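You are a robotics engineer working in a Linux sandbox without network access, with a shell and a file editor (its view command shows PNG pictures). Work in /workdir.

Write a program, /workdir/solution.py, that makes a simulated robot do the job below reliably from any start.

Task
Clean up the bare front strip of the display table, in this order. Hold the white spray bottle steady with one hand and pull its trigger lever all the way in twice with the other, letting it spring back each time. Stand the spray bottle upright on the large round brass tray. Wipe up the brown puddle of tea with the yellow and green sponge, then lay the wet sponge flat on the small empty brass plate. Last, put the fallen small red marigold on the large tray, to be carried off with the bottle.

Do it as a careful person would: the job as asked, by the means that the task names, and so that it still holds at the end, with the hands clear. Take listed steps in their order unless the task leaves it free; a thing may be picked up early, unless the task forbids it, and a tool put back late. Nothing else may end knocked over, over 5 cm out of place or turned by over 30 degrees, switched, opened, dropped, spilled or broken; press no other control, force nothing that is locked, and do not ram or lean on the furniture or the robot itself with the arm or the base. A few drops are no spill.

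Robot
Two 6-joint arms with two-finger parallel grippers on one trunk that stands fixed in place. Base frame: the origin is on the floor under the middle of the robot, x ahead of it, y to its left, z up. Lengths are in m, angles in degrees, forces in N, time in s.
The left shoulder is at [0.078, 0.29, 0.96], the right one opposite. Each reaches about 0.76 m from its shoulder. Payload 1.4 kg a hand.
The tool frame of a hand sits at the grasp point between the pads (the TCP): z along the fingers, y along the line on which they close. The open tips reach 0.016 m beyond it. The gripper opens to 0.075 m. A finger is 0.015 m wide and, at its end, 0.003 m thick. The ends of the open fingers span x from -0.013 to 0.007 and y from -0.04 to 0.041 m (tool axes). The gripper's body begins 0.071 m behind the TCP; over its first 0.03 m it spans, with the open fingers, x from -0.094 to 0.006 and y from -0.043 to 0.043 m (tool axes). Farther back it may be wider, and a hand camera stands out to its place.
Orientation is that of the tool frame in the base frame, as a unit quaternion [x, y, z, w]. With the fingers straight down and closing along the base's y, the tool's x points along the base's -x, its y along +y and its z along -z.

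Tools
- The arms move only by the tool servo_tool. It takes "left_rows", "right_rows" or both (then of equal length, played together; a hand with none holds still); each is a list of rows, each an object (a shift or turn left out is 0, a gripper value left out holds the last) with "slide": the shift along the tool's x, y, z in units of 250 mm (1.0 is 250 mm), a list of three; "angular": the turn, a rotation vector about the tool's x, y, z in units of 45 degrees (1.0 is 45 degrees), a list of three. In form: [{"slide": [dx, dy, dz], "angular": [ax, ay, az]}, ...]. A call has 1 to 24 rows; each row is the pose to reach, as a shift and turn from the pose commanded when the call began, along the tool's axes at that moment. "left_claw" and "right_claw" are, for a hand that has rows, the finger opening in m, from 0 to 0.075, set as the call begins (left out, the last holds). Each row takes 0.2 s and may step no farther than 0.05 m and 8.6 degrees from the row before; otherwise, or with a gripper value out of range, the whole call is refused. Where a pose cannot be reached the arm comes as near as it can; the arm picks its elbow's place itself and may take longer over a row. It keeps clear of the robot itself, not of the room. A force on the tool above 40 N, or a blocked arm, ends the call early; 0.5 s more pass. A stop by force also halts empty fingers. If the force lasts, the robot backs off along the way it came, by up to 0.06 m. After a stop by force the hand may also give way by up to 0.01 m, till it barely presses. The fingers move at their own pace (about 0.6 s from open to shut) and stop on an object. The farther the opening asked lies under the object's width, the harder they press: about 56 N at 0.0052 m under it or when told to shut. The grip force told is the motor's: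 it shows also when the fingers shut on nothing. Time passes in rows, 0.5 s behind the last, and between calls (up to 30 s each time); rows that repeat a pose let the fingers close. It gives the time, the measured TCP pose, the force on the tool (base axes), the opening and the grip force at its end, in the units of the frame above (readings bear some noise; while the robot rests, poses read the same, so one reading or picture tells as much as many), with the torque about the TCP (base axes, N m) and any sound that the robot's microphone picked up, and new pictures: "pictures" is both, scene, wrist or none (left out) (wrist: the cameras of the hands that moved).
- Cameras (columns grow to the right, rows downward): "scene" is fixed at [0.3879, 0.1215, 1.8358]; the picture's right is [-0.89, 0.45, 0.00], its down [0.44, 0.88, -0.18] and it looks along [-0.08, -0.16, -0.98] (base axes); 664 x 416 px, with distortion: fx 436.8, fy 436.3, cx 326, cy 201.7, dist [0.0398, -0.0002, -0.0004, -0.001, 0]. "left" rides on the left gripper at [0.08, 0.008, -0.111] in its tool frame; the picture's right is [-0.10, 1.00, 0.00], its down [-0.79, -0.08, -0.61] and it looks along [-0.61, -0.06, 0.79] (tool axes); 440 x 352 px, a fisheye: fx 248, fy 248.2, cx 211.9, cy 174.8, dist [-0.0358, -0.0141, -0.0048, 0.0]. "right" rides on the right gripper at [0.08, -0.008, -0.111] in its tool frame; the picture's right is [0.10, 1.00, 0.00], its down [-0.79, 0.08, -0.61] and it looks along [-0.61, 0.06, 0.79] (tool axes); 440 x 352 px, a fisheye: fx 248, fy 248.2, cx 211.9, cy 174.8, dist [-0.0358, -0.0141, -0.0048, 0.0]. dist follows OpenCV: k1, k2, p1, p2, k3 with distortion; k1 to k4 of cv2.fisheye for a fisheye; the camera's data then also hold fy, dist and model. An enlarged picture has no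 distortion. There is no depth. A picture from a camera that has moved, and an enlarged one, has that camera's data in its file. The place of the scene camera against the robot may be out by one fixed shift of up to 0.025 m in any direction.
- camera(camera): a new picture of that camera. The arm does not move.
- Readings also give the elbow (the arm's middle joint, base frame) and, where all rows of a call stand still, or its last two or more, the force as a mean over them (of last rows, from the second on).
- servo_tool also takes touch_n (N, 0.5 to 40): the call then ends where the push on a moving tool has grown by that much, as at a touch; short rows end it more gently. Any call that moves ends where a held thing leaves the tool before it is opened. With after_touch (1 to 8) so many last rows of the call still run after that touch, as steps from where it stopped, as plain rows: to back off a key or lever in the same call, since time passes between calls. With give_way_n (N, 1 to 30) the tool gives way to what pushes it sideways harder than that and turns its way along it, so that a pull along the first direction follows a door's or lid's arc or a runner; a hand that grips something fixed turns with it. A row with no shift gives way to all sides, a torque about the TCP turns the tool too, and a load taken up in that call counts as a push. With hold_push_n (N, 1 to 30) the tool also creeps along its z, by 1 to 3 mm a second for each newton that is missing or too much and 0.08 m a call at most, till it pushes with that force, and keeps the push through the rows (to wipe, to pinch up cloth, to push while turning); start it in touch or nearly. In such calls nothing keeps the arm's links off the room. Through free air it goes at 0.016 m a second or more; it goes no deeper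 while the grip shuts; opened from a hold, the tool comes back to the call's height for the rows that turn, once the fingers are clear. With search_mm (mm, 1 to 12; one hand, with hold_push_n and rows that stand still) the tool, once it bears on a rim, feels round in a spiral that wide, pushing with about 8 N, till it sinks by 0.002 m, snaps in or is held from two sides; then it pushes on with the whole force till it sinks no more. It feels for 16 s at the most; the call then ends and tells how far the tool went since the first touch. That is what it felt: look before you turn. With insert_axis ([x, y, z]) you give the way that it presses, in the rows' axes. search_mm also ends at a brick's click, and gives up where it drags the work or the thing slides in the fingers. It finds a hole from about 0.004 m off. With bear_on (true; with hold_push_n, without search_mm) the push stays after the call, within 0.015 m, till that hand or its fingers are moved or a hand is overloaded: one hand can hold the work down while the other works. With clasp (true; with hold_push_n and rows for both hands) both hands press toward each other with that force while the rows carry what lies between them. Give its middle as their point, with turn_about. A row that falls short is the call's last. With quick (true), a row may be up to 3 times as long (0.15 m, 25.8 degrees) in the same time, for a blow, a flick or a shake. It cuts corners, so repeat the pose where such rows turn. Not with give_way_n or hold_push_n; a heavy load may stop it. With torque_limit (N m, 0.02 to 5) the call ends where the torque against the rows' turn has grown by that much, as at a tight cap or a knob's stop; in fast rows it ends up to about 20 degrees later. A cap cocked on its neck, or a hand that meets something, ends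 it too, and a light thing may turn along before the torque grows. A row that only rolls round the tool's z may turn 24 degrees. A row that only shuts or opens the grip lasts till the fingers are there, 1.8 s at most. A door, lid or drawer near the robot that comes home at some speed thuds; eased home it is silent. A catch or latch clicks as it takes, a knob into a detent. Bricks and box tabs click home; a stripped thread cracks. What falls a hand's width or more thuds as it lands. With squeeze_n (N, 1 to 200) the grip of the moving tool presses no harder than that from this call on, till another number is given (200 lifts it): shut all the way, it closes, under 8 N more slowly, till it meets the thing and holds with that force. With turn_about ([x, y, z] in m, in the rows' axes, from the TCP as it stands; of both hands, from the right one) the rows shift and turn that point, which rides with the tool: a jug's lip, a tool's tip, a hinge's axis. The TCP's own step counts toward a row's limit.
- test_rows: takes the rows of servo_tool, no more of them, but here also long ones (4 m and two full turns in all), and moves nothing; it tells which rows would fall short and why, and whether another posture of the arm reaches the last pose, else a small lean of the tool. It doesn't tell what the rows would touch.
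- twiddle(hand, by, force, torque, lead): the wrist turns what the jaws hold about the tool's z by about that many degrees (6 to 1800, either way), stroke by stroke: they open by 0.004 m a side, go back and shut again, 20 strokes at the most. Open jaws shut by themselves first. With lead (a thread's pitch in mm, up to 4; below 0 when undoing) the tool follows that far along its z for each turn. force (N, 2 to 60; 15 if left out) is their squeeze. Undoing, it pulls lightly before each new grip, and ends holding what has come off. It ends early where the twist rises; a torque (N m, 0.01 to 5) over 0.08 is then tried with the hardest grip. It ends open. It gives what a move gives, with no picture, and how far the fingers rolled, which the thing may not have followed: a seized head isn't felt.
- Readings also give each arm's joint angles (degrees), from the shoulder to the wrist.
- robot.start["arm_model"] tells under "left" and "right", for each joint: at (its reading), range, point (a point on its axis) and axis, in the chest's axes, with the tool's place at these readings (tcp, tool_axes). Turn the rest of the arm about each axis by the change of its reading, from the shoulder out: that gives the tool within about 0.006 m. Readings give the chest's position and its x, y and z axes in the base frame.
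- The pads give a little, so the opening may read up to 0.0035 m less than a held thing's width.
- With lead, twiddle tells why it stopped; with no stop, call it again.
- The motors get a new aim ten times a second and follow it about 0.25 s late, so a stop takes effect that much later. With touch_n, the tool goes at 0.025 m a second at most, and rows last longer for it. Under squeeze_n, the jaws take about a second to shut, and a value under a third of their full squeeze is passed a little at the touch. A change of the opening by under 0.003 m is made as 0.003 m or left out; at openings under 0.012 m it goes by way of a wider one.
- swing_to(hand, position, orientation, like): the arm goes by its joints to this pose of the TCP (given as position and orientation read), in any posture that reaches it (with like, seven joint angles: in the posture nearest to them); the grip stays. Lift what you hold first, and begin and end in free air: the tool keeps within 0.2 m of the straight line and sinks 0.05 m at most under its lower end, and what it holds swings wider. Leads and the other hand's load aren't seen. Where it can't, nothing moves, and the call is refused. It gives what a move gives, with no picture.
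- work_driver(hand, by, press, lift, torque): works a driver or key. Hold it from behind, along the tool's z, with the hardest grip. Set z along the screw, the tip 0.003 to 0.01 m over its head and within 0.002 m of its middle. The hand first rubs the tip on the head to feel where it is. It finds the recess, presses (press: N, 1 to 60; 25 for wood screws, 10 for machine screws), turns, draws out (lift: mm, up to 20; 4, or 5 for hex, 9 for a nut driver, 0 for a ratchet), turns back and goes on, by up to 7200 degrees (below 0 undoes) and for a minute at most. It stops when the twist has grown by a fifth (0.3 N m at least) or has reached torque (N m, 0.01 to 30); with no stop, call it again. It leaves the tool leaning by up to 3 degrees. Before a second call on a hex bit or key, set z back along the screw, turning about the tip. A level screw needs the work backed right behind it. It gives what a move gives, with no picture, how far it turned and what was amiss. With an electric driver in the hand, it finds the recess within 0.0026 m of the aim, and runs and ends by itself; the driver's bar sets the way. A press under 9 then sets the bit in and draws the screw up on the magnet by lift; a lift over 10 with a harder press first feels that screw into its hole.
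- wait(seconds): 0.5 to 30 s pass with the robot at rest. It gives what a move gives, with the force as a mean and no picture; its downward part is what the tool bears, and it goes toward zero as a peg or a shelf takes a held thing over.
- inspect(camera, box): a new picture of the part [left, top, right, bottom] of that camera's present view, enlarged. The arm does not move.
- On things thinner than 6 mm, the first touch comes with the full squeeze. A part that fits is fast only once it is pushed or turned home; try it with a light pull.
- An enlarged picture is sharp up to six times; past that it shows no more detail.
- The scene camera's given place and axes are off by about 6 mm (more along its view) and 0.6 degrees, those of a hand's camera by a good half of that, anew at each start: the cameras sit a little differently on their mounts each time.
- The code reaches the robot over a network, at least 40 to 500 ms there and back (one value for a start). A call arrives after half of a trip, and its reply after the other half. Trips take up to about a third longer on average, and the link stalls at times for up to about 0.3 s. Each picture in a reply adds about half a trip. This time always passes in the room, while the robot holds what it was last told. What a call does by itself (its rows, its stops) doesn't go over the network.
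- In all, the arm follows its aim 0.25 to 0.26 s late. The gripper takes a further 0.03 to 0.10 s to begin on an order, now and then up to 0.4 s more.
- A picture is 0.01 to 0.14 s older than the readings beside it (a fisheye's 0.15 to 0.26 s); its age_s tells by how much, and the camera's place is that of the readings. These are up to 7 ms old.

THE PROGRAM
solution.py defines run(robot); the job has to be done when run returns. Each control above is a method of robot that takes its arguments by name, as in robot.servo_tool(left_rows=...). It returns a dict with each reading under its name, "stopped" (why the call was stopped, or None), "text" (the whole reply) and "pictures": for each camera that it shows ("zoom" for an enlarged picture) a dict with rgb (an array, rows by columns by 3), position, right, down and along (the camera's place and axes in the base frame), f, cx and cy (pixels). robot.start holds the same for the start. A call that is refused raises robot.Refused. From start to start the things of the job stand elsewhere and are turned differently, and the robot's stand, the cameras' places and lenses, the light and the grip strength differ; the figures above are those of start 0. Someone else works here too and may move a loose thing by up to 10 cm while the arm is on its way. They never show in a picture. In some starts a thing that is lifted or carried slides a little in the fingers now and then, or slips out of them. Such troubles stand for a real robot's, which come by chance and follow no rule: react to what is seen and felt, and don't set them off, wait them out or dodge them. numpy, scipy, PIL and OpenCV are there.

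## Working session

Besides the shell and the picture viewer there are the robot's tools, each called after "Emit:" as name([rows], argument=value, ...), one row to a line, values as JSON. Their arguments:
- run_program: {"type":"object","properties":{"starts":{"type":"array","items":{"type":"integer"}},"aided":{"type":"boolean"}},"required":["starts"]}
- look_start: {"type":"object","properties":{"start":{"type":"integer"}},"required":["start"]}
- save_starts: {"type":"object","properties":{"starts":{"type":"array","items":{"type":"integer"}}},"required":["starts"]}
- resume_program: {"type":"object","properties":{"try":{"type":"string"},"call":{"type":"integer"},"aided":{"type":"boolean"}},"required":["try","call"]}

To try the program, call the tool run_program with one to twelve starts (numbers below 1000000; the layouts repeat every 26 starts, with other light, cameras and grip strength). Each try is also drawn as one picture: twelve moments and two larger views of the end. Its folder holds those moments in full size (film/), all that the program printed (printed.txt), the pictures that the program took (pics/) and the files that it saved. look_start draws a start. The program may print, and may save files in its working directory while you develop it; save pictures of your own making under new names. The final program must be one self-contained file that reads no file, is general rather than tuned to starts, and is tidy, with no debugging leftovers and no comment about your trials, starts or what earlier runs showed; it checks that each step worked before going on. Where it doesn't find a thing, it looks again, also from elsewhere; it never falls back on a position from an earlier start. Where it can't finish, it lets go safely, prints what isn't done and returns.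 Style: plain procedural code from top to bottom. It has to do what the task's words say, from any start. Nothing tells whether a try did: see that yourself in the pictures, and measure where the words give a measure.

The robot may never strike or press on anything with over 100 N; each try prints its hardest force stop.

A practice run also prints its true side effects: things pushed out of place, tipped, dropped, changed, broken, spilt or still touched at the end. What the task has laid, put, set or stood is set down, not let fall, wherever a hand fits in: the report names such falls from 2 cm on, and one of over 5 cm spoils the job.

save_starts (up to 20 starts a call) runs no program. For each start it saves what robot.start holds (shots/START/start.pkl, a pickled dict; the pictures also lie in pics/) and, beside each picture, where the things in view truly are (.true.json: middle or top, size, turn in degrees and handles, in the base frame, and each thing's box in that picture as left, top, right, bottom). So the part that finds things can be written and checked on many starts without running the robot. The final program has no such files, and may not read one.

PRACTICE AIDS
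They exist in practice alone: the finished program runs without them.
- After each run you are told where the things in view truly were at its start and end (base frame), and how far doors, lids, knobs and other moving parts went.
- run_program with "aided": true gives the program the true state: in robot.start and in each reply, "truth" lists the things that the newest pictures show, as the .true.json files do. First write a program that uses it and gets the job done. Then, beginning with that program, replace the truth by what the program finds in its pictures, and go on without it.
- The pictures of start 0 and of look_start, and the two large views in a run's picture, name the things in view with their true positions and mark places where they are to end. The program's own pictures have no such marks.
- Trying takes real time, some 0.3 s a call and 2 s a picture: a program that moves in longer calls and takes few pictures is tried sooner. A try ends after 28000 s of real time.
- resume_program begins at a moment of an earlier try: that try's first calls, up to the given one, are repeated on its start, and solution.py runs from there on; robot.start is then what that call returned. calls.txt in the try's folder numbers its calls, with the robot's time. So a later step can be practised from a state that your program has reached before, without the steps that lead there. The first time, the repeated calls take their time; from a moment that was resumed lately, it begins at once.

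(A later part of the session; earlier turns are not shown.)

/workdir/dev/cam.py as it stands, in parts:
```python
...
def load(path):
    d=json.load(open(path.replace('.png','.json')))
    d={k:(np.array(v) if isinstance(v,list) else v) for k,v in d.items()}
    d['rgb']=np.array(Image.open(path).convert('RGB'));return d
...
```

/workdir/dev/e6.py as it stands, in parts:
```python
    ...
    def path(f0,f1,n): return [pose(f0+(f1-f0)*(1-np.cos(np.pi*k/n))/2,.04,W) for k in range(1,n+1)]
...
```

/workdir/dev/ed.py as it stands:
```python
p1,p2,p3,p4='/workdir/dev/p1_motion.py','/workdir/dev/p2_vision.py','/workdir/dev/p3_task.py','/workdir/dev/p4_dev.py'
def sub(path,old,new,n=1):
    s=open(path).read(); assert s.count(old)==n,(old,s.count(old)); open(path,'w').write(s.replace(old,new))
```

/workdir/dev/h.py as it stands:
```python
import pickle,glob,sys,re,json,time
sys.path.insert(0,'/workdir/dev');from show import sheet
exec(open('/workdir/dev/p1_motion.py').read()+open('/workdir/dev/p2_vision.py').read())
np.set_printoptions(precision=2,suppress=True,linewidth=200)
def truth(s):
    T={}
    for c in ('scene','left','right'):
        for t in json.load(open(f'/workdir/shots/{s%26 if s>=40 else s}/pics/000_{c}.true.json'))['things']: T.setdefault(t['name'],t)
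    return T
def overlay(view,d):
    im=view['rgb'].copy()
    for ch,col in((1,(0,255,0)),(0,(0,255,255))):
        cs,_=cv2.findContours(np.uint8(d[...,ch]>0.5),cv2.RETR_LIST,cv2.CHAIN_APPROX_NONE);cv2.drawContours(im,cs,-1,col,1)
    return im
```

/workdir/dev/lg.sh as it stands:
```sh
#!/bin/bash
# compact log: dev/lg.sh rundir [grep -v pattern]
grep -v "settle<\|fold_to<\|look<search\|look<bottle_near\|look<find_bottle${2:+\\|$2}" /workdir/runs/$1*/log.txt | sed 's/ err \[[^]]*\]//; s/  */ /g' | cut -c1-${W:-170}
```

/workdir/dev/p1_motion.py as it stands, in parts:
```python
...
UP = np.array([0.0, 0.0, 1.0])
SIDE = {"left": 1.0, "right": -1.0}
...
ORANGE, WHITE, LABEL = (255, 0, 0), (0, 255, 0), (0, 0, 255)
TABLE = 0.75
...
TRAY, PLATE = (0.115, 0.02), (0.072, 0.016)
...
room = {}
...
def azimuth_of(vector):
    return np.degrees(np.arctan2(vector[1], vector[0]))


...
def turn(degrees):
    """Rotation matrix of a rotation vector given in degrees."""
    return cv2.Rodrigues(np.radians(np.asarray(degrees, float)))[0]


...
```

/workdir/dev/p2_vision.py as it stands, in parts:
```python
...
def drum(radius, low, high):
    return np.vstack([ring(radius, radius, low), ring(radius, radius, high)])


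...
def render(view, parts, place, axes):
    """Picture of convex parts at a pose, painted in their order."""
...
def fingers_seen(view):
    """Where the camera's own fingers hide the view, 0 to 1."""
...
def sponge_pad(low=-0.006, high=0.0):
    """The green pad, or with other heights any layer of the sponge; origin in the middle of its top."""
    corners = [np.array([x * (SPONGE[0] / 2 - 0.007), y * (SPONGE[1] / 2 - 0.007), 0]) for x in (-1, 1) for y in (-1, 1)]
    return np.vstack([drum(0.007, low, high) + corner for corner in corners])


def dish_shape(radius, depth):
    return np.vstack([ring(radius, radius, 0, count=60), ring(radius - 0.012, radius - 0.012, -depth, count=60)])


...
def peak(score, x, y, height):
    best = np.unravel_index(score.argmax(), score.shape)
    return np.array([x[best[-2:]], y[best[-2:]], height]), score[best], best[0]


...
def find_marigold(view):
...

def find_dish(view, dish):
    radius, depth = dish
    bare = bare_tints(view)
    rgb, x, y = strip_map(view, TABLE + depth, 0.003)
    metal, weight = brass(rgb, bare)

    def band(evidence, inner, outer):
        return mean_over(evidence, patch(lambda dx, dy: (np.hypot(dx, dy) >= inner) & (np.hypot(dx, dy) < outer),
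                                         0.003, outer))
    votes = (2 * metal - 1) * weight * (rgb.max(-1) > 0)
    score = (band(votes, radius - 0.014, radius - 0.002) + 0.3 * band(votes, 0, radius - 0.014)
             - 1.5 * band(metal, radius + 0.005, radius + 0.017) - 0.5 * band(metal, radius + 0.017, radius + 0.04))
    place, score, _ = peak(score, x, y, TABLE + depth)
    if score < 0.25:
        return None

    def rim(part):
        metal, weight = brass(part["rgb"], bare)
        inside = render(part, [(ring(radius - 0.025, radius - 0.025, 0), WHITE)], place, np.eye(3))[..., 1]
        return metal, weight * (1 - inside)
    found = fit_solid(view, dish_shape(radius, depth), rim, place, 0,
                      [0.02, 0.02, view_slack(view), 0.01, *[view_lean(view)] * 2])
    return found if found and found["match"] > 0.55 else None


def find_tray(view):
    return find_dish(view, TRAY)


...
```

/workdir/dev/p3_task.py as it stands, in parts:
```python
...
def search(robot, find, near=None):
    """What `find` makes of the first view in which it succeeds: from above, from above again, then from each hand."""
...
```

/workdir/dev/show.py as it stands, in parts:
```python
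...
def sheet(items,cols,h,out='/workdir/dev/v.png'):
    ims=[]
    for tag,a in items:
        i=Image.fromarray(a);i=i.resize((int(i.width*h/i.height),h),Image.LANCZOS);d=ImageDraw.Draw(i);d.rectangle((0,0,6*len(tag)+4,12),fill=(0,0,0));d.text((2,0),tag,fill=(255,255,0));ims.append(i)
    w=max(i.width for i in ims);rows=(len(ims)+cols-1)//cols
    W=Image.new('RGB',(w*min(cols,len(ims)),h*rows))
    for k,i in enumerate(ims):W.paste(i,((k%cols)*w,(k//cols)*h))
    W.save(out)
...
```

Emit:
run_program(starts=[14,104,105,106], aided=true)

```text
start 14: the program ran to its end; ended at 380 s after 219 calls; force stops 1, the hardest at 40 N; side effects: puja tray was pushed out of place; picture: runs/017_start14/film.png
truly, at the start (base frame, m): spray bottle middle [0.527, -0.079, 0.885], turned 78.0 degrees; spray bottle trigger middle [0.52, -0.114, 0.975], turned to -0.0 degrees (shut 0.0, open 20.0); large brass tray middle [0.433, 0.204, 0.76], turned 90.0 degrees; sponge middle [0.405, -0.093, 0.766]; empty brass plate middle [0.441, -0.314, 0.758], turned 148.0 degrees; red marigold middle [0.485, 0.038, 0.762], turned -52.0 degrees
truly, at the end (base frame, m): spray bottle middle [0.404, 0.253, 0.889], turned 138.0 degrees; spray bottle trigger middle [0.431, 0.229, 0.979], turned to -0.0 degrees (shut 0.0, open 20.0); large brass tray middle [0.394, 0.265, 0.76], turned 86.0 degrees; sponge middle [0.443, -0.3, 0.771]; empty brass plate middle [0.441, -0.314, 0.758], turned 148.0 degrees; red marigold middle [0.343, 0.189, 0.766], turned -90.0 degrees
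truly, parts that move: spray bottle trigger turns from 0 (shut) to 20 (open) degrees: -0 at the start, -0 to 20 on the way, -0 at the end; blue-frocked doll rider turns from -70 (shut) to 70 (open) degrees: -0 at the start, -0 to -0 on the way, -0 at the end; rose-frocked doll rider turns from -70 (shut) to 70 (open) degrees: -0 at the start, -0 to -0 on the way, -0 at the end; umbrella ride canopy turns from 0 (shut) to 360 (open) degrees: -0 at the start, -0 to -0 on the way, -0 at the end; black-hatted doll rider turns from -70 (shut) to 70 (open) degrees: 0 at the start, 0 to 0 on the way, 0 at the end; floral-frocked doll rider turns from -70 (shut) to 70 (open) degrees: -0 at the start, -0 to -0 on the way, -0 at the end; canopy tassel turns from -60 (shut) to 60 (open) degrees: 0 at the start, 0 to 0 on the way, 0 at the end; canopy tassel turns from -60 (shut) to 60 (open) degrees: 0 at the start, 0 to 0 on the way, 0 at the end
Not done: putting the marigold on the tray

start 104: the program ran to its end; ended at 196 s after 148 calls; force stops 0; side effects: none; picture: runs/017_start104/film.png
truly, at the start (base frame, m): spray bottle middle [0.498, -0.168, 0.885], turned -97.0 degrees; spray bottle trigger middle [0.503, -0.131, 0.975], turned to -0.0 degrees (shut 0.0, open 20.0); large brass tray middle [0.441, 0.246, 0.76], turned 166.0 degrees; sponge middle [0.392, -0.143, 0.766]; empty brass plate middle [0.41, -0.361, 0.758], turned -59.0 degrees; red marigold middle [0.413, 0.058, 0.762], turned -113.0 degrees; clay dancer figurine middle [0.641, 0.287, 0.823], turned 2.0 degrees; yellow sari doll middle [0.655, -0.049, 0.841], turned 90.0 degrees
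truly, at the end (base frame, m): spray bottle middle [0.458, 0.264, 0.889], turned -41.0 degrees; spray bottle trigger middle [0.43, 0.288, 0.979], turned to -0.0 degrees (shut 0.0, open 20.0); large brass tray middle [0.441, 0.246, 0.76], turned 166.0 degrees; sponge middle [0.411, -0.362, 0.77]; empty brass plate middle [0.41, -0.361, 0.758], turned -59.0 degrees; red marigold middle [0.401, 0.185, 0.766], turned -8.0 degrees
truly, parts that move: spray bottle trigger turns from 0 (shut) to 20 (open) degrees: -0 at the start, -0 to 20 on the way, -0 at the end; rose-frocked doll rider turns from -70 (shut) to 70 (open) degrees: -0 at the start, -0 to -0 on the way, -0 at the end; blue-frocked doll rider turns from -70 (shut) to 70 (open) degrees: -0 at the start, -0 to -0 on the way, -0 at the end; umbrella ride canopy turns from 0 (shut) to 360 (open) degrees: -0 at the start, -0 to -0 on the way, -0 at the end; floral-frocked doll rider turns from -70 (shut) to 70 (open) degrees: -0 at the start, -0 to -0 on the way, -0 at the end; black-hatted doll rider turns from -70 (shut) to 70 (open) degrees: 0 at the start, 0 to 0 on the way, 0 at the end; swing switch turns from 0 (shut) to 24 (open) degrees: -0 at the start, -0 to -0 on the way, -0 at the end; umbrella switch turns from 0 (shut) to 24 (open) degrees: -0 at the start, -0 to -0 on the way, -0 at the end
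The whole job is done.

start 105: the program ran to its end; ended at 225 s after 151 calls; force stops 0; side effects: none; picture: runs/017_start105/film.png
truly, at the start (base frame, m): spray bottle middle [0.516, -0.032, 0.885], turned 122.0 degrees; spray bottle trigger middle [0.536, -0.063, 0.975], turned to -0.0 degrees (shut 0.0, open 20.0); large brass tray middle [0.445, 0.386, 0.76], turned -81.0 degrees; sponge middle [0.38, -0.042, 0.766]; empty brass plate middle [0.477, -0.212, 0.758], turned 128.0 degrees; red marigold middle [0.513, 0.09, 0.762], turned -176.0 degrees; carousel switch middle [0.674, -0.429, 0.802], turned to -0.0 degrees (shut 0.0, open 24.0); umbrella switch middle [0.674, -0.382, 0.802], turned to -0.0 degrees (shut 0.0, open 24.0); lights switch middle [0.675, -0.476, 0.802], turned to 24.0 degrees (shut 0.0, open 24.0); swing switch middle [0.674, -0.335, 0.802], turned to -0.0 degrees (shut 0.0, open 24.0); yellow sari doll middle [0.666, 0.051, 0.841], turned 90.0 degrees
truly, at the end (base frame, m): spray bottle middle [0.462, 0.393, 0.889], turned 163.0 degrees; spray bottle trigger middle [0.497, 0.382, 0.979], turned to -0.0 degrees (shut 0.0, open 20.0); large brass tray middle [0.445, 0.386, 0.76], turned -81.0 degrees; sponge middle [0.479, -0.212, 0.77]; empty brass plate middle [0.477, -0.212, 0.758], turned 128.0 degrees; red marigold middle [0.435, 0.316, 0.766], turned -71.0 degrees
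truly, parts that move: spray bottle trigger turns from 0 (shut) to 20 (open) degrees: -0 at the start, -0 to 20 on the way, -0 at the end; carousel switch turns from 0 (shut) to 24 (open) degrees: -0 at the start, -0 to -0 on the way, -0 at the end; umbrella switch turns from 0 (shut) to 24 (open) degrees: -0 at the start, -0 to -0 on the way, -0 at the end; lights switch turns from 0 (shut) to 24 (open) degrees: 24 at the start, 24 to 24 on the way, 24 at the end; swing switch turns from 0 (shut) to 24 (open) degrees: -0 at the start, -0 to -0 on the way, -0 at the end; blue-frocked doll rider turns from -70 (shut) to 70 (open) degrees: -0 at the start, -0 to -0 on the way, -0 at the end; rose-frocked doll rider turns from -70 (shut) to 70 (open) degrees: -0 at the start, -0 to -0 on the way, -0 at the end; umbrella ride canopy turns from 0 (shut) to 360 (open) degrees: -0 at the start, -0 to -0 on the way, -0 at the end
The whole job is done.

start 106: the program ran to its end; ended at 229 s after 189 calls; force stops 0; side effects: sponge doesn't lie flat; picture: runs/017_start106/film.png
truly, at the start (base frame, m): spray bottle middle [0.563, -0.089, 0.885], turned -89.0 degrees; spray bottle trigger middle [0.563, -0.053, 0.975], turned to -0.0 degrees (shut 0.0, open 20.0); large brass tray middle [0.508, 0.255, 0.76], turned -93.0 degrees; sponge middle [0.462, -0.109, 0.766]; empty brass plate middle [0.453, -0.306, 0.758], turned -73.0 degrees; red marigold middle [0.546, 0.08, 0.762], turned -132.0 degrees; yellow sari doll middle [0.695, 0.051, 0.841], turned 90.0 degrees
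truly, at the end (base frame, m): spray bottle middle [0.519, 0.276, 0.889], turned -34.0 degrees; spray bottle trigger middle [0.488, 0.297, 0.979], turned to -0.0 degrees (shut 0.0, open 20.0); large brass tray middle [0.508, 0.255, 0.76], turned -93.0 degrees; sponge middle [0.631, -0.035, 0.772]; empty brass plate middle [0.453, -0.306, 0.758], turned -73.0 degrees; red marigold middle [0.546, 0.08, 0.762], turned -132.0 degrees
truly, parts that move: spray bottle trigger turns from 0 (shut) to 20 (open) degrees: -0 at the start, -0 to 20 on the way, -0 at the end; rose-frocked doll rider turns from -70 (shut) to 70 (open) degrees: -0 at the start, -0 to -0 on the way, -0 at the end; blue-frocked doll rider turns from -70 (shut) to 70 (open) degrees: -0 at the start, -0 to -0 on the way, -0 at the end; umbrella ride canopy turns from 0 (shut) to 360 (open) degrees: -0 at the start, -0 to -0 on the way, -0 at the end; canopy tassel turns from -60 (shut) to 60 (open) degrees: 0 at the start, 0 to 0 on the way, 0 at the end; canopy tassel turns from -60 (shut) to 60 (open) degrees: 0 at the start, 0 to 0 on the way, 0 at the end; canopy tassel turns from -60 (shut) to 60 (open) degrees: 0 at the start, 0 to 0 on the way, 0 at the end; swing switch turns from 0 (shut) to 24 (open) degrees: -0 at the start, -0 to -0 on the way, -0 at the end
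Not done: laying the sponge on the plate; putting the marigold on the tray
```

```bash
cd /workdir && W=190 dev/lg.sh 017_start14 'candidate\|search\|bottle_near\|shift' | awk '/carry_to_tray/{f=1} f' | sed 's/ p [-0-9.]* r / r /' | head -90
```

```text
54 look<carry_to_tray camera scene T:spray [0.524, -0.077, 0.885] y139.0 t1 z0.75 trig -0.0
 # goal [0.4462 0.182 0.977 ] -46.74
55 lead_bottle<carry_to_tray l n24 at [0.4577 0.1756 1.0581] sag [ -5 4 -54] az -46.4 r 2.9 F [4.9, -1.1, -6.7] gap 0.024 56.9
56 note<lead_bottle camera scene T:spray [0.435, 0.197, 0.93] y132.0 t3 z0.793 trig -0.0
57 look<carry_to_tray camera scene T:spray [0.435, 0.197, 0.93] y132.0 t3 z0.793 trig -0.0
 # tray again {place=[0.4394 0.1855 0.77 ] yaw=-4.566e-06 lean=[-0. 0.] match=0.8796}
58 lead_bottle<carry_to_tray l n20 at [0.4526 0.1754 1.0163] sag [ 1 -1 3] az -47.0 r 2.8 F [-1.3, -2.2, -2.2] gap 0.024 56.7
59 note<lead_bottle camera scene T:spray [0.432, 0.197, 0.891] y131.0 t3 z0.753 trig -0.0
 # release [-0.436 -1.1561 -0.0494] [0.4524 0.1793 0.7582]
60 grip<let_go l n5 at [0.4525 0.175 1.0164] sag [ 1 -1 3] az -47.1 r 3.0 F [0.0, -0.5, -0.9] gap 0.075 0.1
61 let_go<release_bottle l n6 at [0.3789 0.2569 1.0145] sag [2 0 2] az -46.5 r 2.5 F [2.7, -0.7, 1.5] gap 0.075 0.2
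 # foot reach 0.06046
 # near {place=[ 0.3831 -0.0908 0.782 ] yaw=173.8 lean=[0. 0.] match=0.9423 camera=scene}
72 look<take_from_table camera right T:spong [0.405, -0.093, 0.766] yNone tNone z0
 # near {place=[ 0.404 -0.0769 0.7929] yaw=174 lean=[ 1.9 -2.1] match=0.9786}
75 look<take_from_table camera right T:spong [0.405, -0.093, 0.766] yNone tNone z0
 # near {place=[ 0.4012 -0.0772 0.7908] yaw=173.8 lean=[ 2.1 -2.1] match=0.9749}
78 grip<take_from_table r n10 at [ 0.4004 -0.0762 0.7853] sag [4 5 6] az -6.2 r 0.0 F [-0.8, -1.4, 2.9] gap 0.0378 7.2
81 note<take_from_table camera scene T:spong [0.405, -0.092, 0.792] yNone tNone z0
 # wipe [ 0.3965 -0.0105 0.75 ] 0.03 71.25
84 wipe<do_sponge r n5 at [0.3858 0.0299 0.7875] sag [ 5 7 20] az 71.8 r 0.3 F [-2.1, -2.3, 5.8] gap 0.0326 8.5
85 wipe<do_sponge r n24 at [0.397 0.0362 0.7834] sag [ -1 -16 16] az 70.7 r 1.0 F [-1.0, -6.2, 8.1] gap 0.0328 9.6
86 wipe<do_sponge r n1 at [0.3945 0.0388 0.7828] sag [ 8 -18 16] az 70.3 r -0.6 F [4.9, -0.7, 6.6] gap 0.0328 9.5
 # trail 0.02017 0.01708
87 note<wipe camera scene T:spong [0.401, 0.017, 0.766] yNone tNone z0
88 wipe<do_sponge r n24 at [0.3997 0.0385 0.7838] sag [ 1 -16 17] az 70.6 r 0.5 F [-1.4, -6.1, 6.1] gap 0.0326 10.0
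89 wipe<do_sponge r n1 at [0.3968 0.0416 0.783 ] sag [ 10 -17 16] az 70.2 r -1.0 F [2.6, -1.2, 7.1] gap 0.0328 9.7
 # trail 0.02046 0.0207
90 note<wipe camera scene T:spong [0.404, 0.019, 0.766] yNone tNone z0
91 wipe<do_sponge r n8 at [0.3805 0.0217 0.799 ] sag [ 0 -2 -8] az 71.5 r 0.7 F [-0.9, 0.4, -2.3] gap 0.0323 7.7
93 look<tea_left camera scene T:spong [0.434, -0.293, 0.799] yNone tNone z0
 # tea left 0
96 look<do_sponge camera right T:spong [0.439, -0.299, 0.802] yNone tNone z0
 # plate near None
99 set_down<do_sponge r n2 at [ 0.4418 -0.3009 0.7915] sag [ 6 3 10] az -5.6 r 0.1 F [-3.5, 0.3, 5.0] gap 0.0326 8.7
100 note<set_down camera scene T:spong [0.442, -0.299, 0.771] yNone tNone z0
101 grip<let_go r n5 at [ 0.4375 -0.3008 0.7844] sag [1 3 3] az -5.5 r 0.1 F [-2.4, 0.5, 0.9] gap 0.0748 0.0
102 let_go<set_down r n5 at [ 0.4223 -0.3006 0.8625] sag [-3 2 -7] az -5.5 r -0.0 F [-0.1, 1.1, -3.7] gap 0.0748 0.0
 # near {place=[ 0.4823 -0.0017 0.762 ] yaw=-1.084e-06 lean=[-0. -0.] match=0.8468 camera=scene}
113 look<take_from_table camera left T:red m [0.485, 0.038, 0.762] y-52.0 t0 z0.75
 # near {place=[0.4934 0.0341 0.7654] yaw=-2.683e-06 lean=[ 0. -0.] match=0.9174}
116 look<take_from_table camera left T:red m [0.485, 0.038, 0.762] y-52.0 t0 z0.75
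 # near {place=[0.4912 0.0409 0.7606] yaw=1.329e-05 lean=[-0. 0.] match=0.8772}
121 grip<take_from_table l n10 at [0.4916 0.0416 0.7692] sag [ 6 -7 12] az 44.0 r 0.1 F [-1.6, 0.8, 2.8] gap 0.0249 3.6
124 note<take_from_table camera scene T:red m [0.484, 0.04, 0.787] y-51.0 t3 z0.774
 # spot [-0.0444 -0.0373 0. ] 60
131 set_down<do_marigold l n2 at [0.3844 0.1314 0.774 ] sag [2 1 7] az 59.8 r 0.6 F [-2.7, 2.8, 2.7] gap 0.0211 9.9
132 note<set_down camera scene T:red m [0.383, 0.126, 0.768] y-35.0 t4 z0.754
133 grip<let_go l n5 at [0.3842 0.1314 0.7744] sag [2 1 7] az 59.8 r 0.7 F [0.9, -0.7, -0.2] gap 0.0552 0.1
134 let_go<set_down l n5 at [0.3742 0.1181 0.8461] sag [ 1 5 -4] az 60.3 r 1.8 F [-0.4, 2.2, -1.4] gap 0.0552 0.1
 # near {place=[0.3779 0.0868 0.762 ] yaw=-4.612e-06 lean=[-0. -0.] match=0.7648 camera=scene}
144 look<take_from_table camera left T:red m [0.383, 0.127, 0.766] y-35.0 t0 z0.754
 # near {place=[0.3947 0.1243 0.7646] yaw=1.16e-06 lean=[0. 0.] match=0.9079}
147 look<take_from_table camera left T:red m [0.383, 0.127, 0.766] y-35.0 t0 z0.754
 # near {place=[0.3959 0.125 0.7641] yaw=2.069e-07 lean=[0. 0.] match=0.8886}
152 grip<take_from_table l n10 at [0.401 0.1131 0.7743] sag [ 8 -12 12] az 0.2 r -2.1 F [-2.9, -0.9, 6.4] gap 0.0363 4.4
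156 grip<let_go l n5 at [0.3989 0.1222 0.8065] sag [ 0 1 -4] az 2.1 r -0.4 F [-0.2, -0.3, -1.7] gap 0.0748 0.1
157 let_go<take_from_table l n3 at [0.3977 0.1214 0.8542] sag [-2 0 -7] az 1.8 r -0.4 F [-0.4, 0.3, -3.7] gap 0.075 0.0
 # near {place=[0.3685 0.1058 0.762 ] yaw=8.385e-06 lean=[-0. -0.] match=0.7777 camera=scene}
166 look<take_from_table camera left T:red m [0.374, 0.146, 0.766] y-57.0 t0 z0.754
 # near {place=[0.3839 0.1455 0.7639] yaw=6.906e-06 lean=[-0. 0.] match=0.9056}
168 look<take_from_table camera left T:red m [0.374, 0.146, 0.766] y-57.0 t0 z0.754
 # near {place=[0.3881 0.144 0.7634] yaw=-1.927e-06 lean=[-0. 0.] match=0.8679}
172 grip<take_from_table l n10 at [0.3951 0.1335 0.7741] sag [ 5 -14 11] az 2.4 r -2.2 F [-3.4, 0.6, 5.5] gap 0.0383 4.3
175 grip<let_go l n5 at [0.389 0.145 0.8042] sag [-2 -3 -3] az 4.8 r -0.2 F [0.0, -0.9, -3.2] gap 0.0748 0.1
176 let_go<take_from_table l n3 at [0.3879 0.1453 0.8517] sag [-3 -3 -5] az 4.8 r -0.0 F [2.6, -1.3, -3.1] gap 0.0748 0.0
 # near {place=[0.3504 0.1295 0.762 ] yaw=3.215e-06 lean=[ 0. -0.] match=0.7976 camera=scene}
185 look<take_from_table camera left T:red m [0.356, 0.17, 0.766] y-76.0 t0 z0.754
 # near {place=[0.3665 0.1712 0.7635] yaw=1.591e-05 lean=[-0. 0.] match=0.9016}
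190 look<take_from_table camera left T:red m [0.356, 0.17, 0.766] y-76.0 t0 z0.754
 # near {place=[0.3707 0.1649 0.7639] yaw=-1.362e-05 lean=[-0. 0.] match=0.8692}
194 grip<take_from_table l n10 at [0.3762 0.1551 0.7749] sag [ 7 -10 9] az 4.5 r -1.3 F [-1.3, -0.6, 2.4] gap 0.0385 5.7
197 grip<let_go l n5 at [0.3715 0.1663 0.8043] sag [-2 0 -3] az 6.7 r 0.4 F [0.7, -1.3, -1.4] gap 0.075 0.0
198 let_go<take_from_table l n3 at [0.3704 0.1663 0.853 ] sag [-3 0 -4] az 6.5 r 0.2 F [0.5, 0.2, -2.8] gap 0.075 0.2
 # near {place=[0.337 0.1478 0.762 ] yaw=3.78e-06 lean=[0. 0.] match=0.7897 camera=scene}
207 look<take_from_table camera left T:red m [0.343, 0.188, 0.766] y-90.0 t0 z0.754
 # near {place=[0.3536 0.1901 0.7632] yaw=1.332e-05 lean=[-0. 0.] match=0.908}
210 look<take_from_table camera left T:red m [0.343, 0.188, 0.766] y-90.0 t0 z0.754
 # near {place=[0.357 0.1881 0.7628] yaw=4.084e-06 lean=[-0. 0.] match=0.8743}
212 grip<let_go l n5 at [0.3565 0.1844 0.7744] sag [0 0 0] az 8.9 r -0.7 F [-0.4, 0.1, 1.7] gap 0.075 0.0
213 let_go<take_from_table l n5 at [0.3544 0.1847 0.8495] sag [-2 0 -5] az 8.8 r -0.8 F [2.0, -1.2, -2.7] gap 0.075 0.0
```

View /workdir/runs/017_start14/film.png

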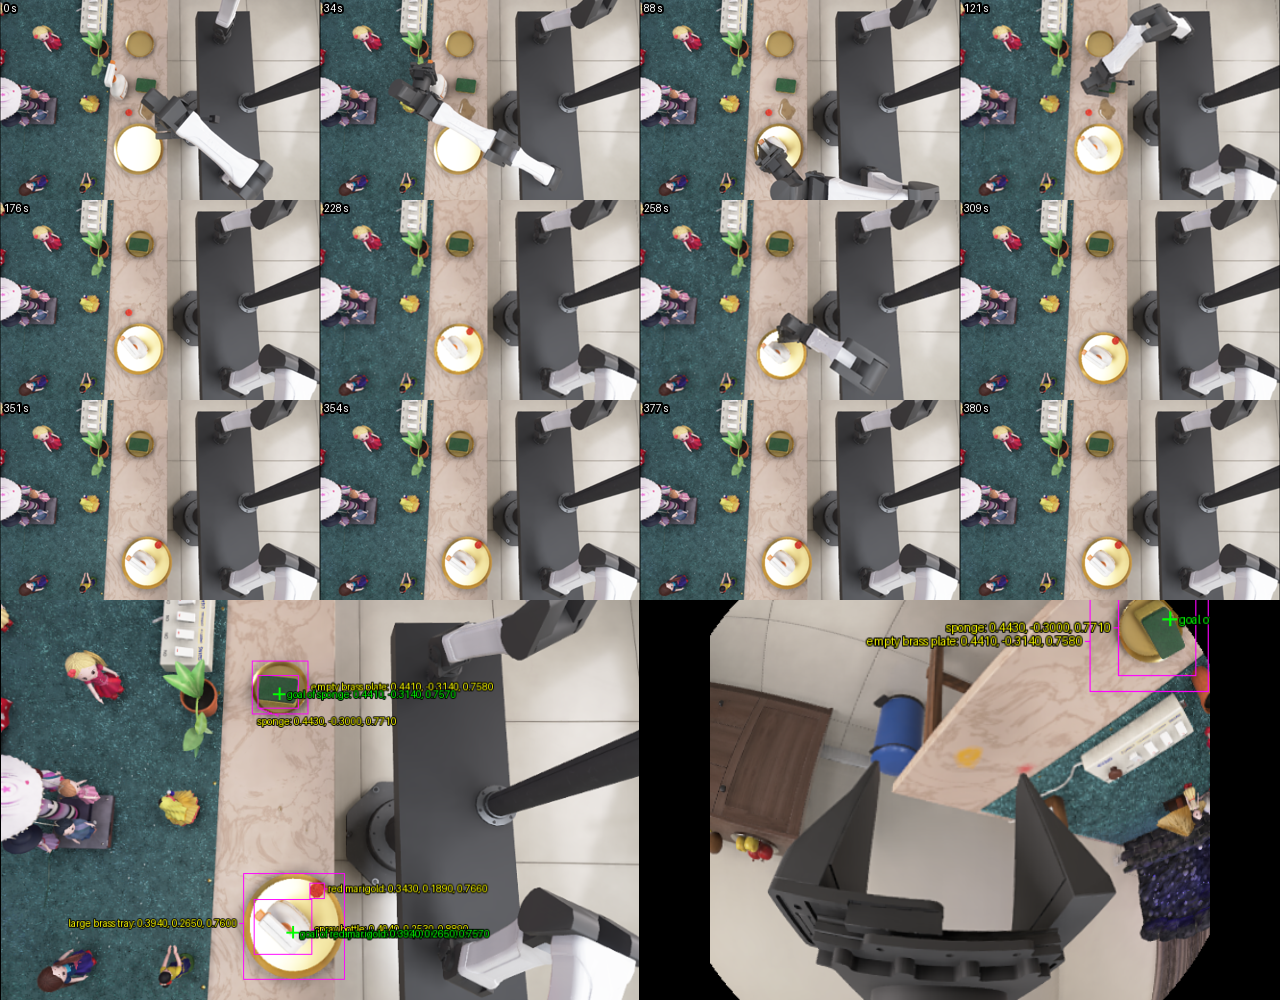

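```bash
cd /workdir && W=170 dev/lg.sh 017_start106 'candidate\|bottle_near' | awk '/foot reach/{f=1} f' | sed 's/ p [-0-9.]* r / r /; s/yNone tNone z0//; s/yaw=[-0-9.e]* lean=\[[^]]*\]//' | head -70
```

```text
 # foot reach 0.06363
 # search find_sponge scene {place=[ 0.4726 -0.1112 0.782 ]  match=0.9106}
 # search find_plate scene {place=[ 0.4645 -0.3094 0.766 ]  match=0.9319}
 # search find_marigold scene {place=[0.5575 0.0809 0.762 ]  match=0.8146}
 # search <lambda> scene {place=[0.458 0.07 0.75 ] points=4669}
 # near {place=[ 0.4782 -0.1025 0.782 ]  match=0.9106 camera=scene}
71 look<take_from_table camera right T:spong [0.462, -0.109, 0.766] 
 # near {place=[ 0.4645 -0.1136 0.7818]  match=0.9715}
73 look<take_from_table camera right T:spong [0.462, -0.109, 0.766] 
 # near {place=[ 0.4638 -0.113 0.7781]  match=0.8678}
78 grip<take_from_table r n10 at [ 0.4608 -0.1138 0.773 ] sag [-1 -5 -3] az -252.4 r 1.1 F [0.0, -0.2, 0.5] gap 0.041 7.2
 # shift right [-0.0088 -0.0018 -0. ]
80 note<take_from_table camera scene T:spong [0.46, -0.11, 0.789] 
 # wipe [0.458 0.07 0.75 ] 0.025 72.91
84 wipe<do_sponge r n5 at [0.4511 0.0696 0.7715] sag [ 5 -1 14] az 72.9 r -0.1 F [-0.3, -0.3, 3.8] gap 0.0375 8.6
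85 wipe<do_sponge r n24 at [0.4714 0.0905 0.769 ] sag [20 -9 13] az 71.8 r -1.7 F [4.7, 0.4, 3.0] gap 0.0378 9.7
 # trail 0.01832 0.03146
86 note<wipe camera scene T:spong [0.473, 0.093, 0.766] 
87 wipe<do_sponge r n24 at [0.4742 0.0902 0.7704] sag [13 -7 14] az 72.4 r -0.8 F [-2.5, -4.6, 5.3] gap 0.0375 8.8
88 wipe<do_sponge r n1 at [0.473 0.0915 0.769 ] sag [ 21 -10 13] az 71.7 r -2.0 F [6.4, 0.6, 3.4] gap 0.0378 9.2
 # trail 0.0198 0.03331
89 note<wipe camera scene T:spong [0.474, 0.094, 0.766] 
90 wipe<do_sponge r n7 at [0.4455 0.0641 0.7836] sag [ -1 -7 -12] az 72.9 r 0.7 F [2.0, 2.6, -3.1] gap 0.0375 8.0
93 look<tea_left camera scene T:spong [0.461, -0.31, 0.81] 
 # tea left 0
96 look<do_sponge camera right T:spong [0.458, -0.31, 0.802] 
 # plate near {place=[0.8047 0.1744 0.7759]  match=0.8086}
161 set_down<do_sponge r n2 at [ 0.6232 -0.0418 0.7785] sag [-727 -926 -1] az -1.1 r 1.4 F [1.8, 0.3, -1.4] gap 0.0375 8.1
162 note<set_down camera scene T:spong [0.633, -0.036, 0.773] 
163 grip<let_go r n5 at [ 0.621 -0.0428 0.7777] sag [-729 -927 -2] az -1.2 r 1.1 F [-0.9, -0.1, -0.4] gap 0.0745 0.1
164 let_go<set_down r n5 at [ 0.5975 -0.0479 0.8567] sag [-736 -932 -8] az -0.8 r 1.2 F [10.0, 4.8, -0.4] gap 0.0745 0.1
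 # search find_sponge scene {place=[ 0.6461 -0.0384 0.782 ]  match=0.9203}
 # search find_plate scene {place=[ 0.4645 -0.3095 0.766 ]  match=0.9302}
 # search find_marigold scene {place=[0.5575 0.0808 0.762 ]  match=0.8191}
 # near {place=[ 0.6373 -0.0401 0.782 ]  match=0.9203 camera=scene}
 # search find_sponge scene {place=[ 0.6461 -0.0384 0.782 ]  match=0.9209}
 # search find_plate scene {place=[ 0.4644 -0.3094 0.766 ]  match=0.9297}
 # search find_marigold scene {place=[0.5575 0.0808 0.762 ]  match=0.8179}
 # near {place=[ 0.6373 -0.0402 0.782 ]  match=0.9209 camera=scene}
 # search find_sponge scene {place=[ 0.6461 -0.0383 0.782 ]  match=0.9196}
 # search find_plate scene {place=[ 0.4645 -0.3094 0.766 ]  match=0.9302}
 # search find_marigold scene {place=[0.5575 0.0809 0.762 ]  match=0.818}
 # near {place=[ 0.6373 -0.0401 0.782 ]  match=0.9196 camera=scene}
 # search find_sponge scene {place=[ 0.6461 -0.0383 0.782 ]  match=0.9194}
 # search find_plate scene {place=[ 0.4644 -0.3095 0.766 ]  match=0.9302}
 # search find_marigold scene {place=[0.5576 0.0808 0.762 ]  match=0.8194}
 # near {place=[ 0.6373 -0.0401 0.782 ]  match=0.9194 camera=scene}
 # search find_sponge scene {place=[ 0.6461 -0.0384 0.782 ]  match=0.9206}
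 # search find_plate scene {place=[ 0.4645 -0.3094 0.766 ]  match=0.9301}
 # search find_marigold scene {place=[0.5575 0.0808 0.762 ]  match=0.8194}
 # near {place=[ 0.6372 -0.0402 0.782 ]  match=0.9206 camera=scene}
 # search find_sponge scene {place=[ 0.6461 -0.0383 0.782 ]  match=0.9207}
 # search find_plate scene {place=[ 0.4645 -0.3095 0.766 ]  match=0.9306}
 # search find_marigold scene {place=[0.5575 0.0808 0.762 ]  match=0.8187}
```

View /workdir/runs/017_start106/film.png

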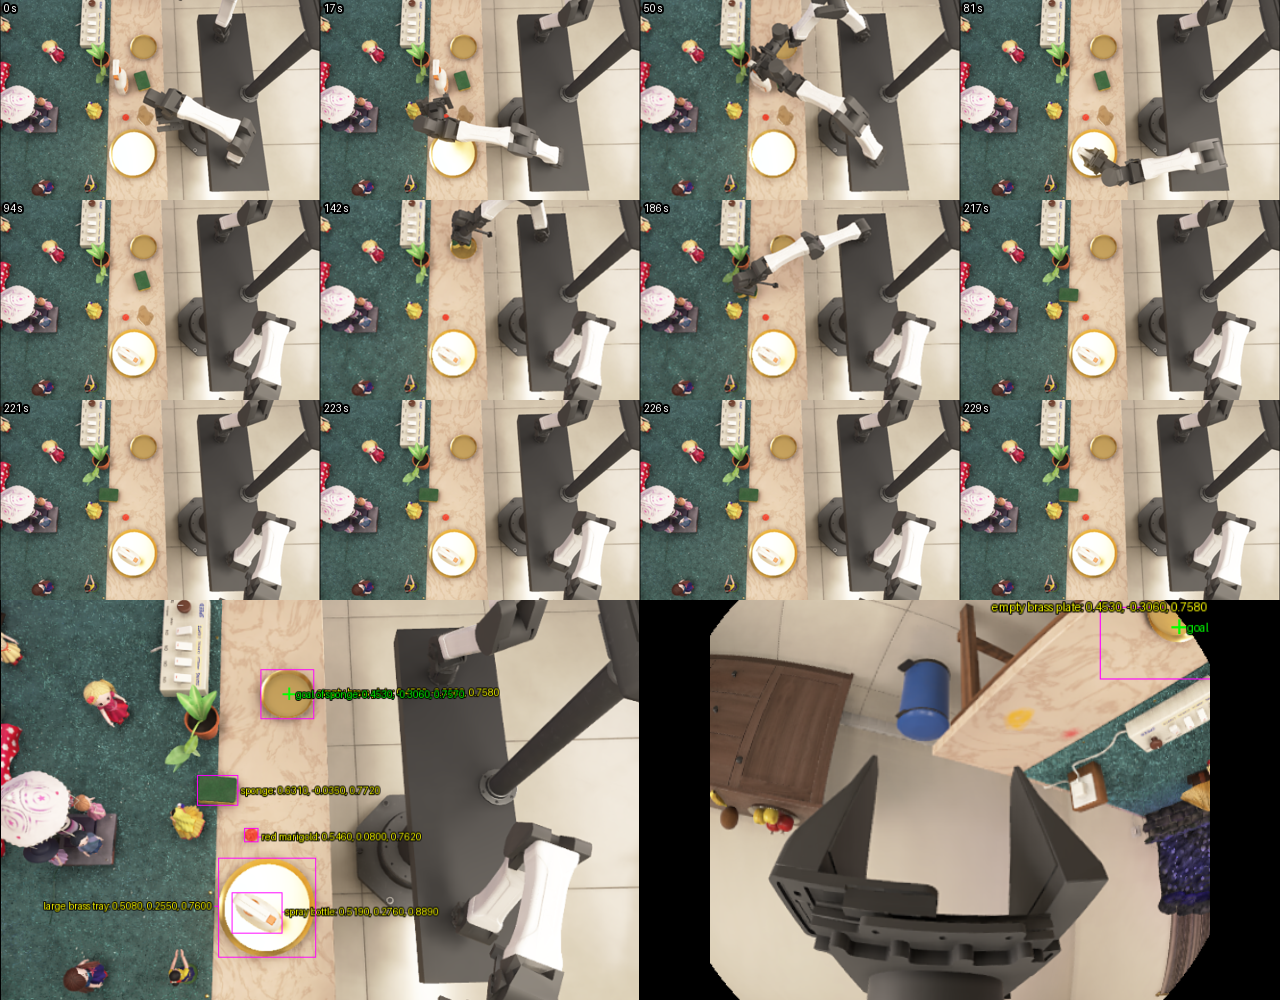

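```bash
cd /workdir && python3 - <<'E'
import pickle,sys,re
sys.path.insert(0,'dev');from show import sheet
items=[]
for r in ('017_start14','017_start104','017_start105','017_start106','016_start18'):
    D=pickle.load(open(f'runs/{r}/data.pkl','rb'))
    a=[d for d in D if re.search('camera right do_sponge',d['tag'])][:1]+[d for d in D if re.search('camera left (take_from|do_mari)',d['tag'])][:1]
    if r=='016_start18': a+=[d for d in D if re.search('camera left do_mari',d['tag'])][:1]
    if r=='017_start14': a+=[d for d in D if re.search('^144',d['tag'])][:1]
    for d in a: items.append((r[9:]+' '+d['tag'],list(d['pictures'].values())[0]['rgb']))
sheet(items,4,280)
E
```

```text
(no output)
```

View /workdir/dev/v.png

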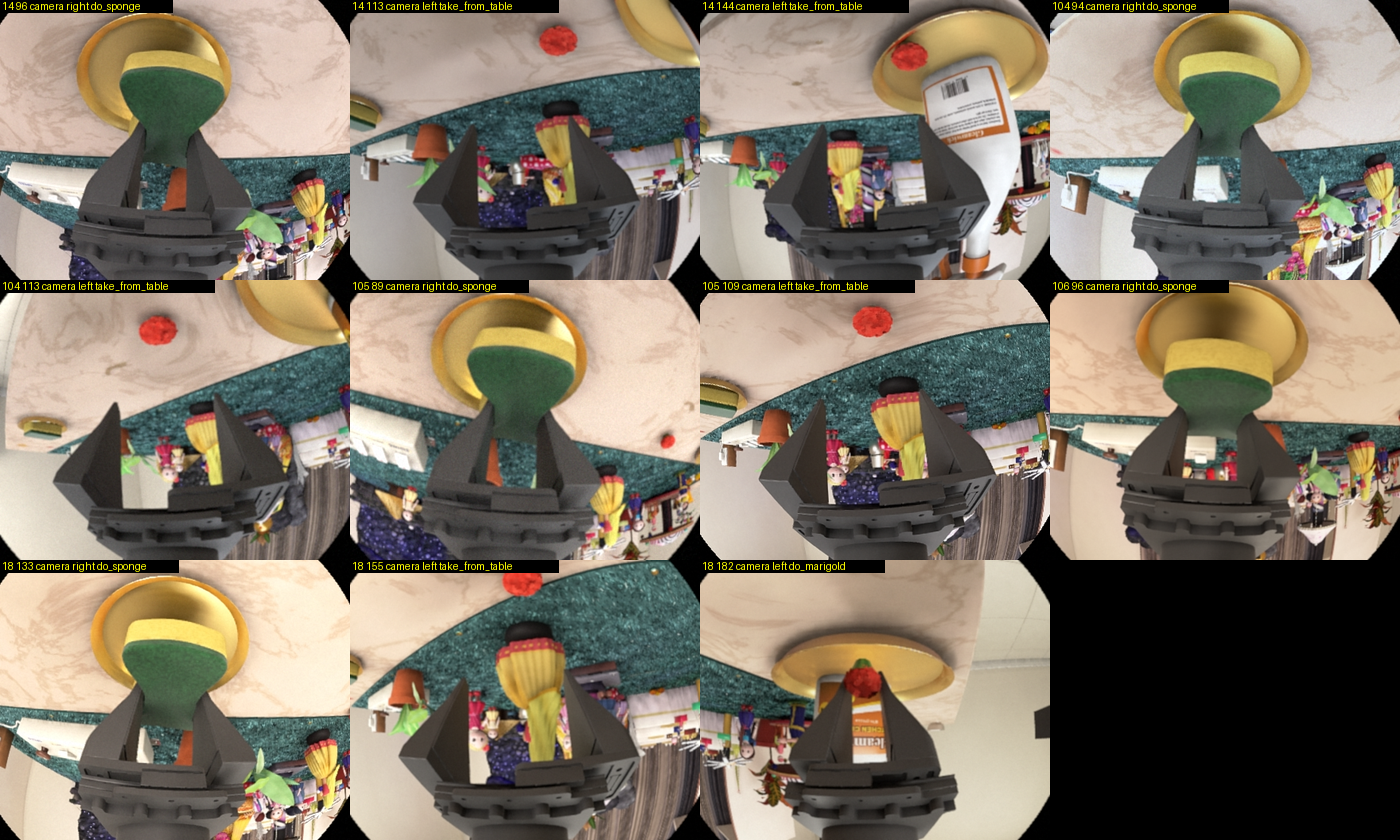

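```bash
cd /workdir && python3 - <<'E'
exec(open('/workdir/dev/ed.py').read())
sub(p2,'''def find_dish(view, dish):
    radius, depth = dish''','''def find_dish(view, dish, near=None):
    radius, depth = dish''')
sub(p2,'''    place, score, _ = peak(score, x, y, TABLE + depth)
''','''    if near is not None:
        score[np.hypot(x - near[0], y - near[1]) > 0.07] = 0
    place, score, _ = peak(score, x, y, TABLE + depth)
''')
sub(p2,'''def find_tray(view):''','''def without(view, *solids):
    """The view with the camera's own fingers and some convex solids blacked out."""
    hidden = fingers_seen(view) + render(view, [(solid, WHITE) for solid in solids], 0, np.eye(3))[..., 1]
    return dict(view, rgb=view["rgb"] * (hidden == 0)[..., None])


def find_tray(view):''')
E
cat >> dev/h.py <<'E'
from scipy.spatial.transform import Rotation
def asview(d):
    v=list(d['pictures'].values())[0];cam=d['tag'].split()[2]
    if 'cloth' in d['room']: room['cloth']=d['room']['cloth']
    if cam in SIDE:
        n=d['now'];ax=Rotation.from_quat(n[cam+'_orientation']).as_matrix();e=d['room'].get(cam)
        v=dict(v,position=v['position']+ax@(np.zeros(3) if e is None else e),hand=(np.array(n[cam+'_position']),ax,n[cam+'_finger_gap']))
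    g=d.get('balance',{}).get(cam,np.ones(3))
    return dict(v,camera=cam,rgb=np.uint8(np.minimum(v['rgb']*g,255)))
def tr(d,name):
    return next((np.array(t['centre']) for t in d['truth'] or [] if t['name']==name),None)
def load(r): return pickle.load(open(glob.glob(f'/workdir/runs/{r}/data.pkl')[0],'rb'))
E
cat > dev/t13.py <<'E'
exec(open('/workdir/dev/h.py').read())
items=[]
for r in ('017_start14','017_start104','017_start105','017_start106','016_start18'):
    for d in load(r):
        if re.search('camera right do_sponge',d['tag']): dish,name,held=PLATE,'empty brass plate','sponge'
        elif re.search('camera left do_mari|^1[4-9]. camera left take',d['tag']) and tr(d,'large brass tray') is not None: dish,name,held=TRAY,'large brass tray','red marigold'
        else: continue
        v=asview(d);p,ax,gp=v['hand']
        if tr(d,name) is None or tr(d,held) is None or gp>.07 and dish==PLATE: continue
        az=azimuth_of(ax[:,1])-90
        if dish==PLATE: solids=[(sponge_pad(-.034,.012)*[1.15,1.2,1])@turn(UP*az).T+p]
        else: solids=[drum(.022,-.025,.012)+p, drum(.06,0,.2)+np.r_[tr(d,'spray bottle')[:2],TABLE+.01]][:1]
        w=without(v,*solids)
        for off in ((0,0,0),(.04,.02,0)):
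            f=find_dish(w,dish,tr(d,name)+off)
        if not f: print(r,d['tag'],None);items.append((d['tag'],w['rgb']));continue
        ref=p if gp<.07 else find_marigold(v)['place']
        print(r,d['tag'],'rel',(f['place']-ref)[:2]*1000,'true',(tr(d,name)-tr(d,held))[:2]*1000,'z',f['place'][2].round(3),f['lean'][:2],round(float(f['match']),2))
        dr=render(w,[(dish_shape(*dish),WHITE)],f['place'],turn(f['lean']))
        items.append((r[9:]+' '+d['tag'],overlay(w,dr)))
sheet(items[:12],4,280)
E
python3 dev/t13.py
```

```text
017_start14 96 camera right do_sponge rel [  7.6  -16.58] true [  2. -15.] z 0.771 [-1.66 -4.82] 0.97
017_start14 144 camera left take_from_table rel [39.34 73.32] true [50. 77.] z 0.775 [-1.07  1.81] 0.8
017_start14 147 camera left take_from_table rel [39.3  77.08] true [50. 77.] z 0.774 [-0.48  1.7 ] 0.78
017_start14 166 camera left take_from_table rel [34.11 70.7 ] true [45. 79.] z 0.776 [-2.53  3.44] 0.78
017_start14 168 camera left take_from_table rel [33.34 79.11] true [45. 79.] z 0.773 [-0.44  2.18] 0.78
017_start14 185 camera left take_from_table rel [43.34 67.66] true [54. 75.] z 0.773 [-1.43  4.81] 0.78
017_start14 190 camera left take_from_table rel [42.72 79.51] true [54. 75.] z 0.775 [-0.34  1.37] 0.8
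017_start104 94 camera right do_sponge rel [1.52 8.17] true [1. 9.] z 0.761 [-0.28  3.58] 0.96
017_start104 96 camera right do_sponge rel [-0.19  1.86] true [0. 1.] z 0.759 [-0.3   4.06] 0.96
017_start105 89 camera right do_sponge rel [ 8.31 -9.24] true [  8. -10.] z 0.767 [ 1.04 -2.29] 0.97
017_start105 92 camera right do_sponge rel [-0.2   1.16] true [-1.  1.] z 0.767 [ 1.39 -1.27] 0.95
017_start106 96 camera right do_sponge rel [-3.77  3.2 ] true [-5.  4.] z 0.759 [-1.81  3.08] 0.96
016_start18 133 camera right do_sponge rel [ 3.55 -3.25] true [-1. -3.] z 0.767 [ 0.83 -0.64] 0.96
016_start18 135 camera right do_sponge rel [ 3.31 -0.79] true [-1. -1.] z 0.767 [ 0.96 -0.61] 0.92
016_start18 155 camera left take_from_table None
016_start18 159 camera left take_from_table None
016_start18 169 camera left take_from_table None
016_start18 172 camera left take_from_table None
016_start18 182 camera left do_marigold rel [49.37 99.47] true [ 51. 107.] z 0.772 [1.04 2.64] 0.92
```

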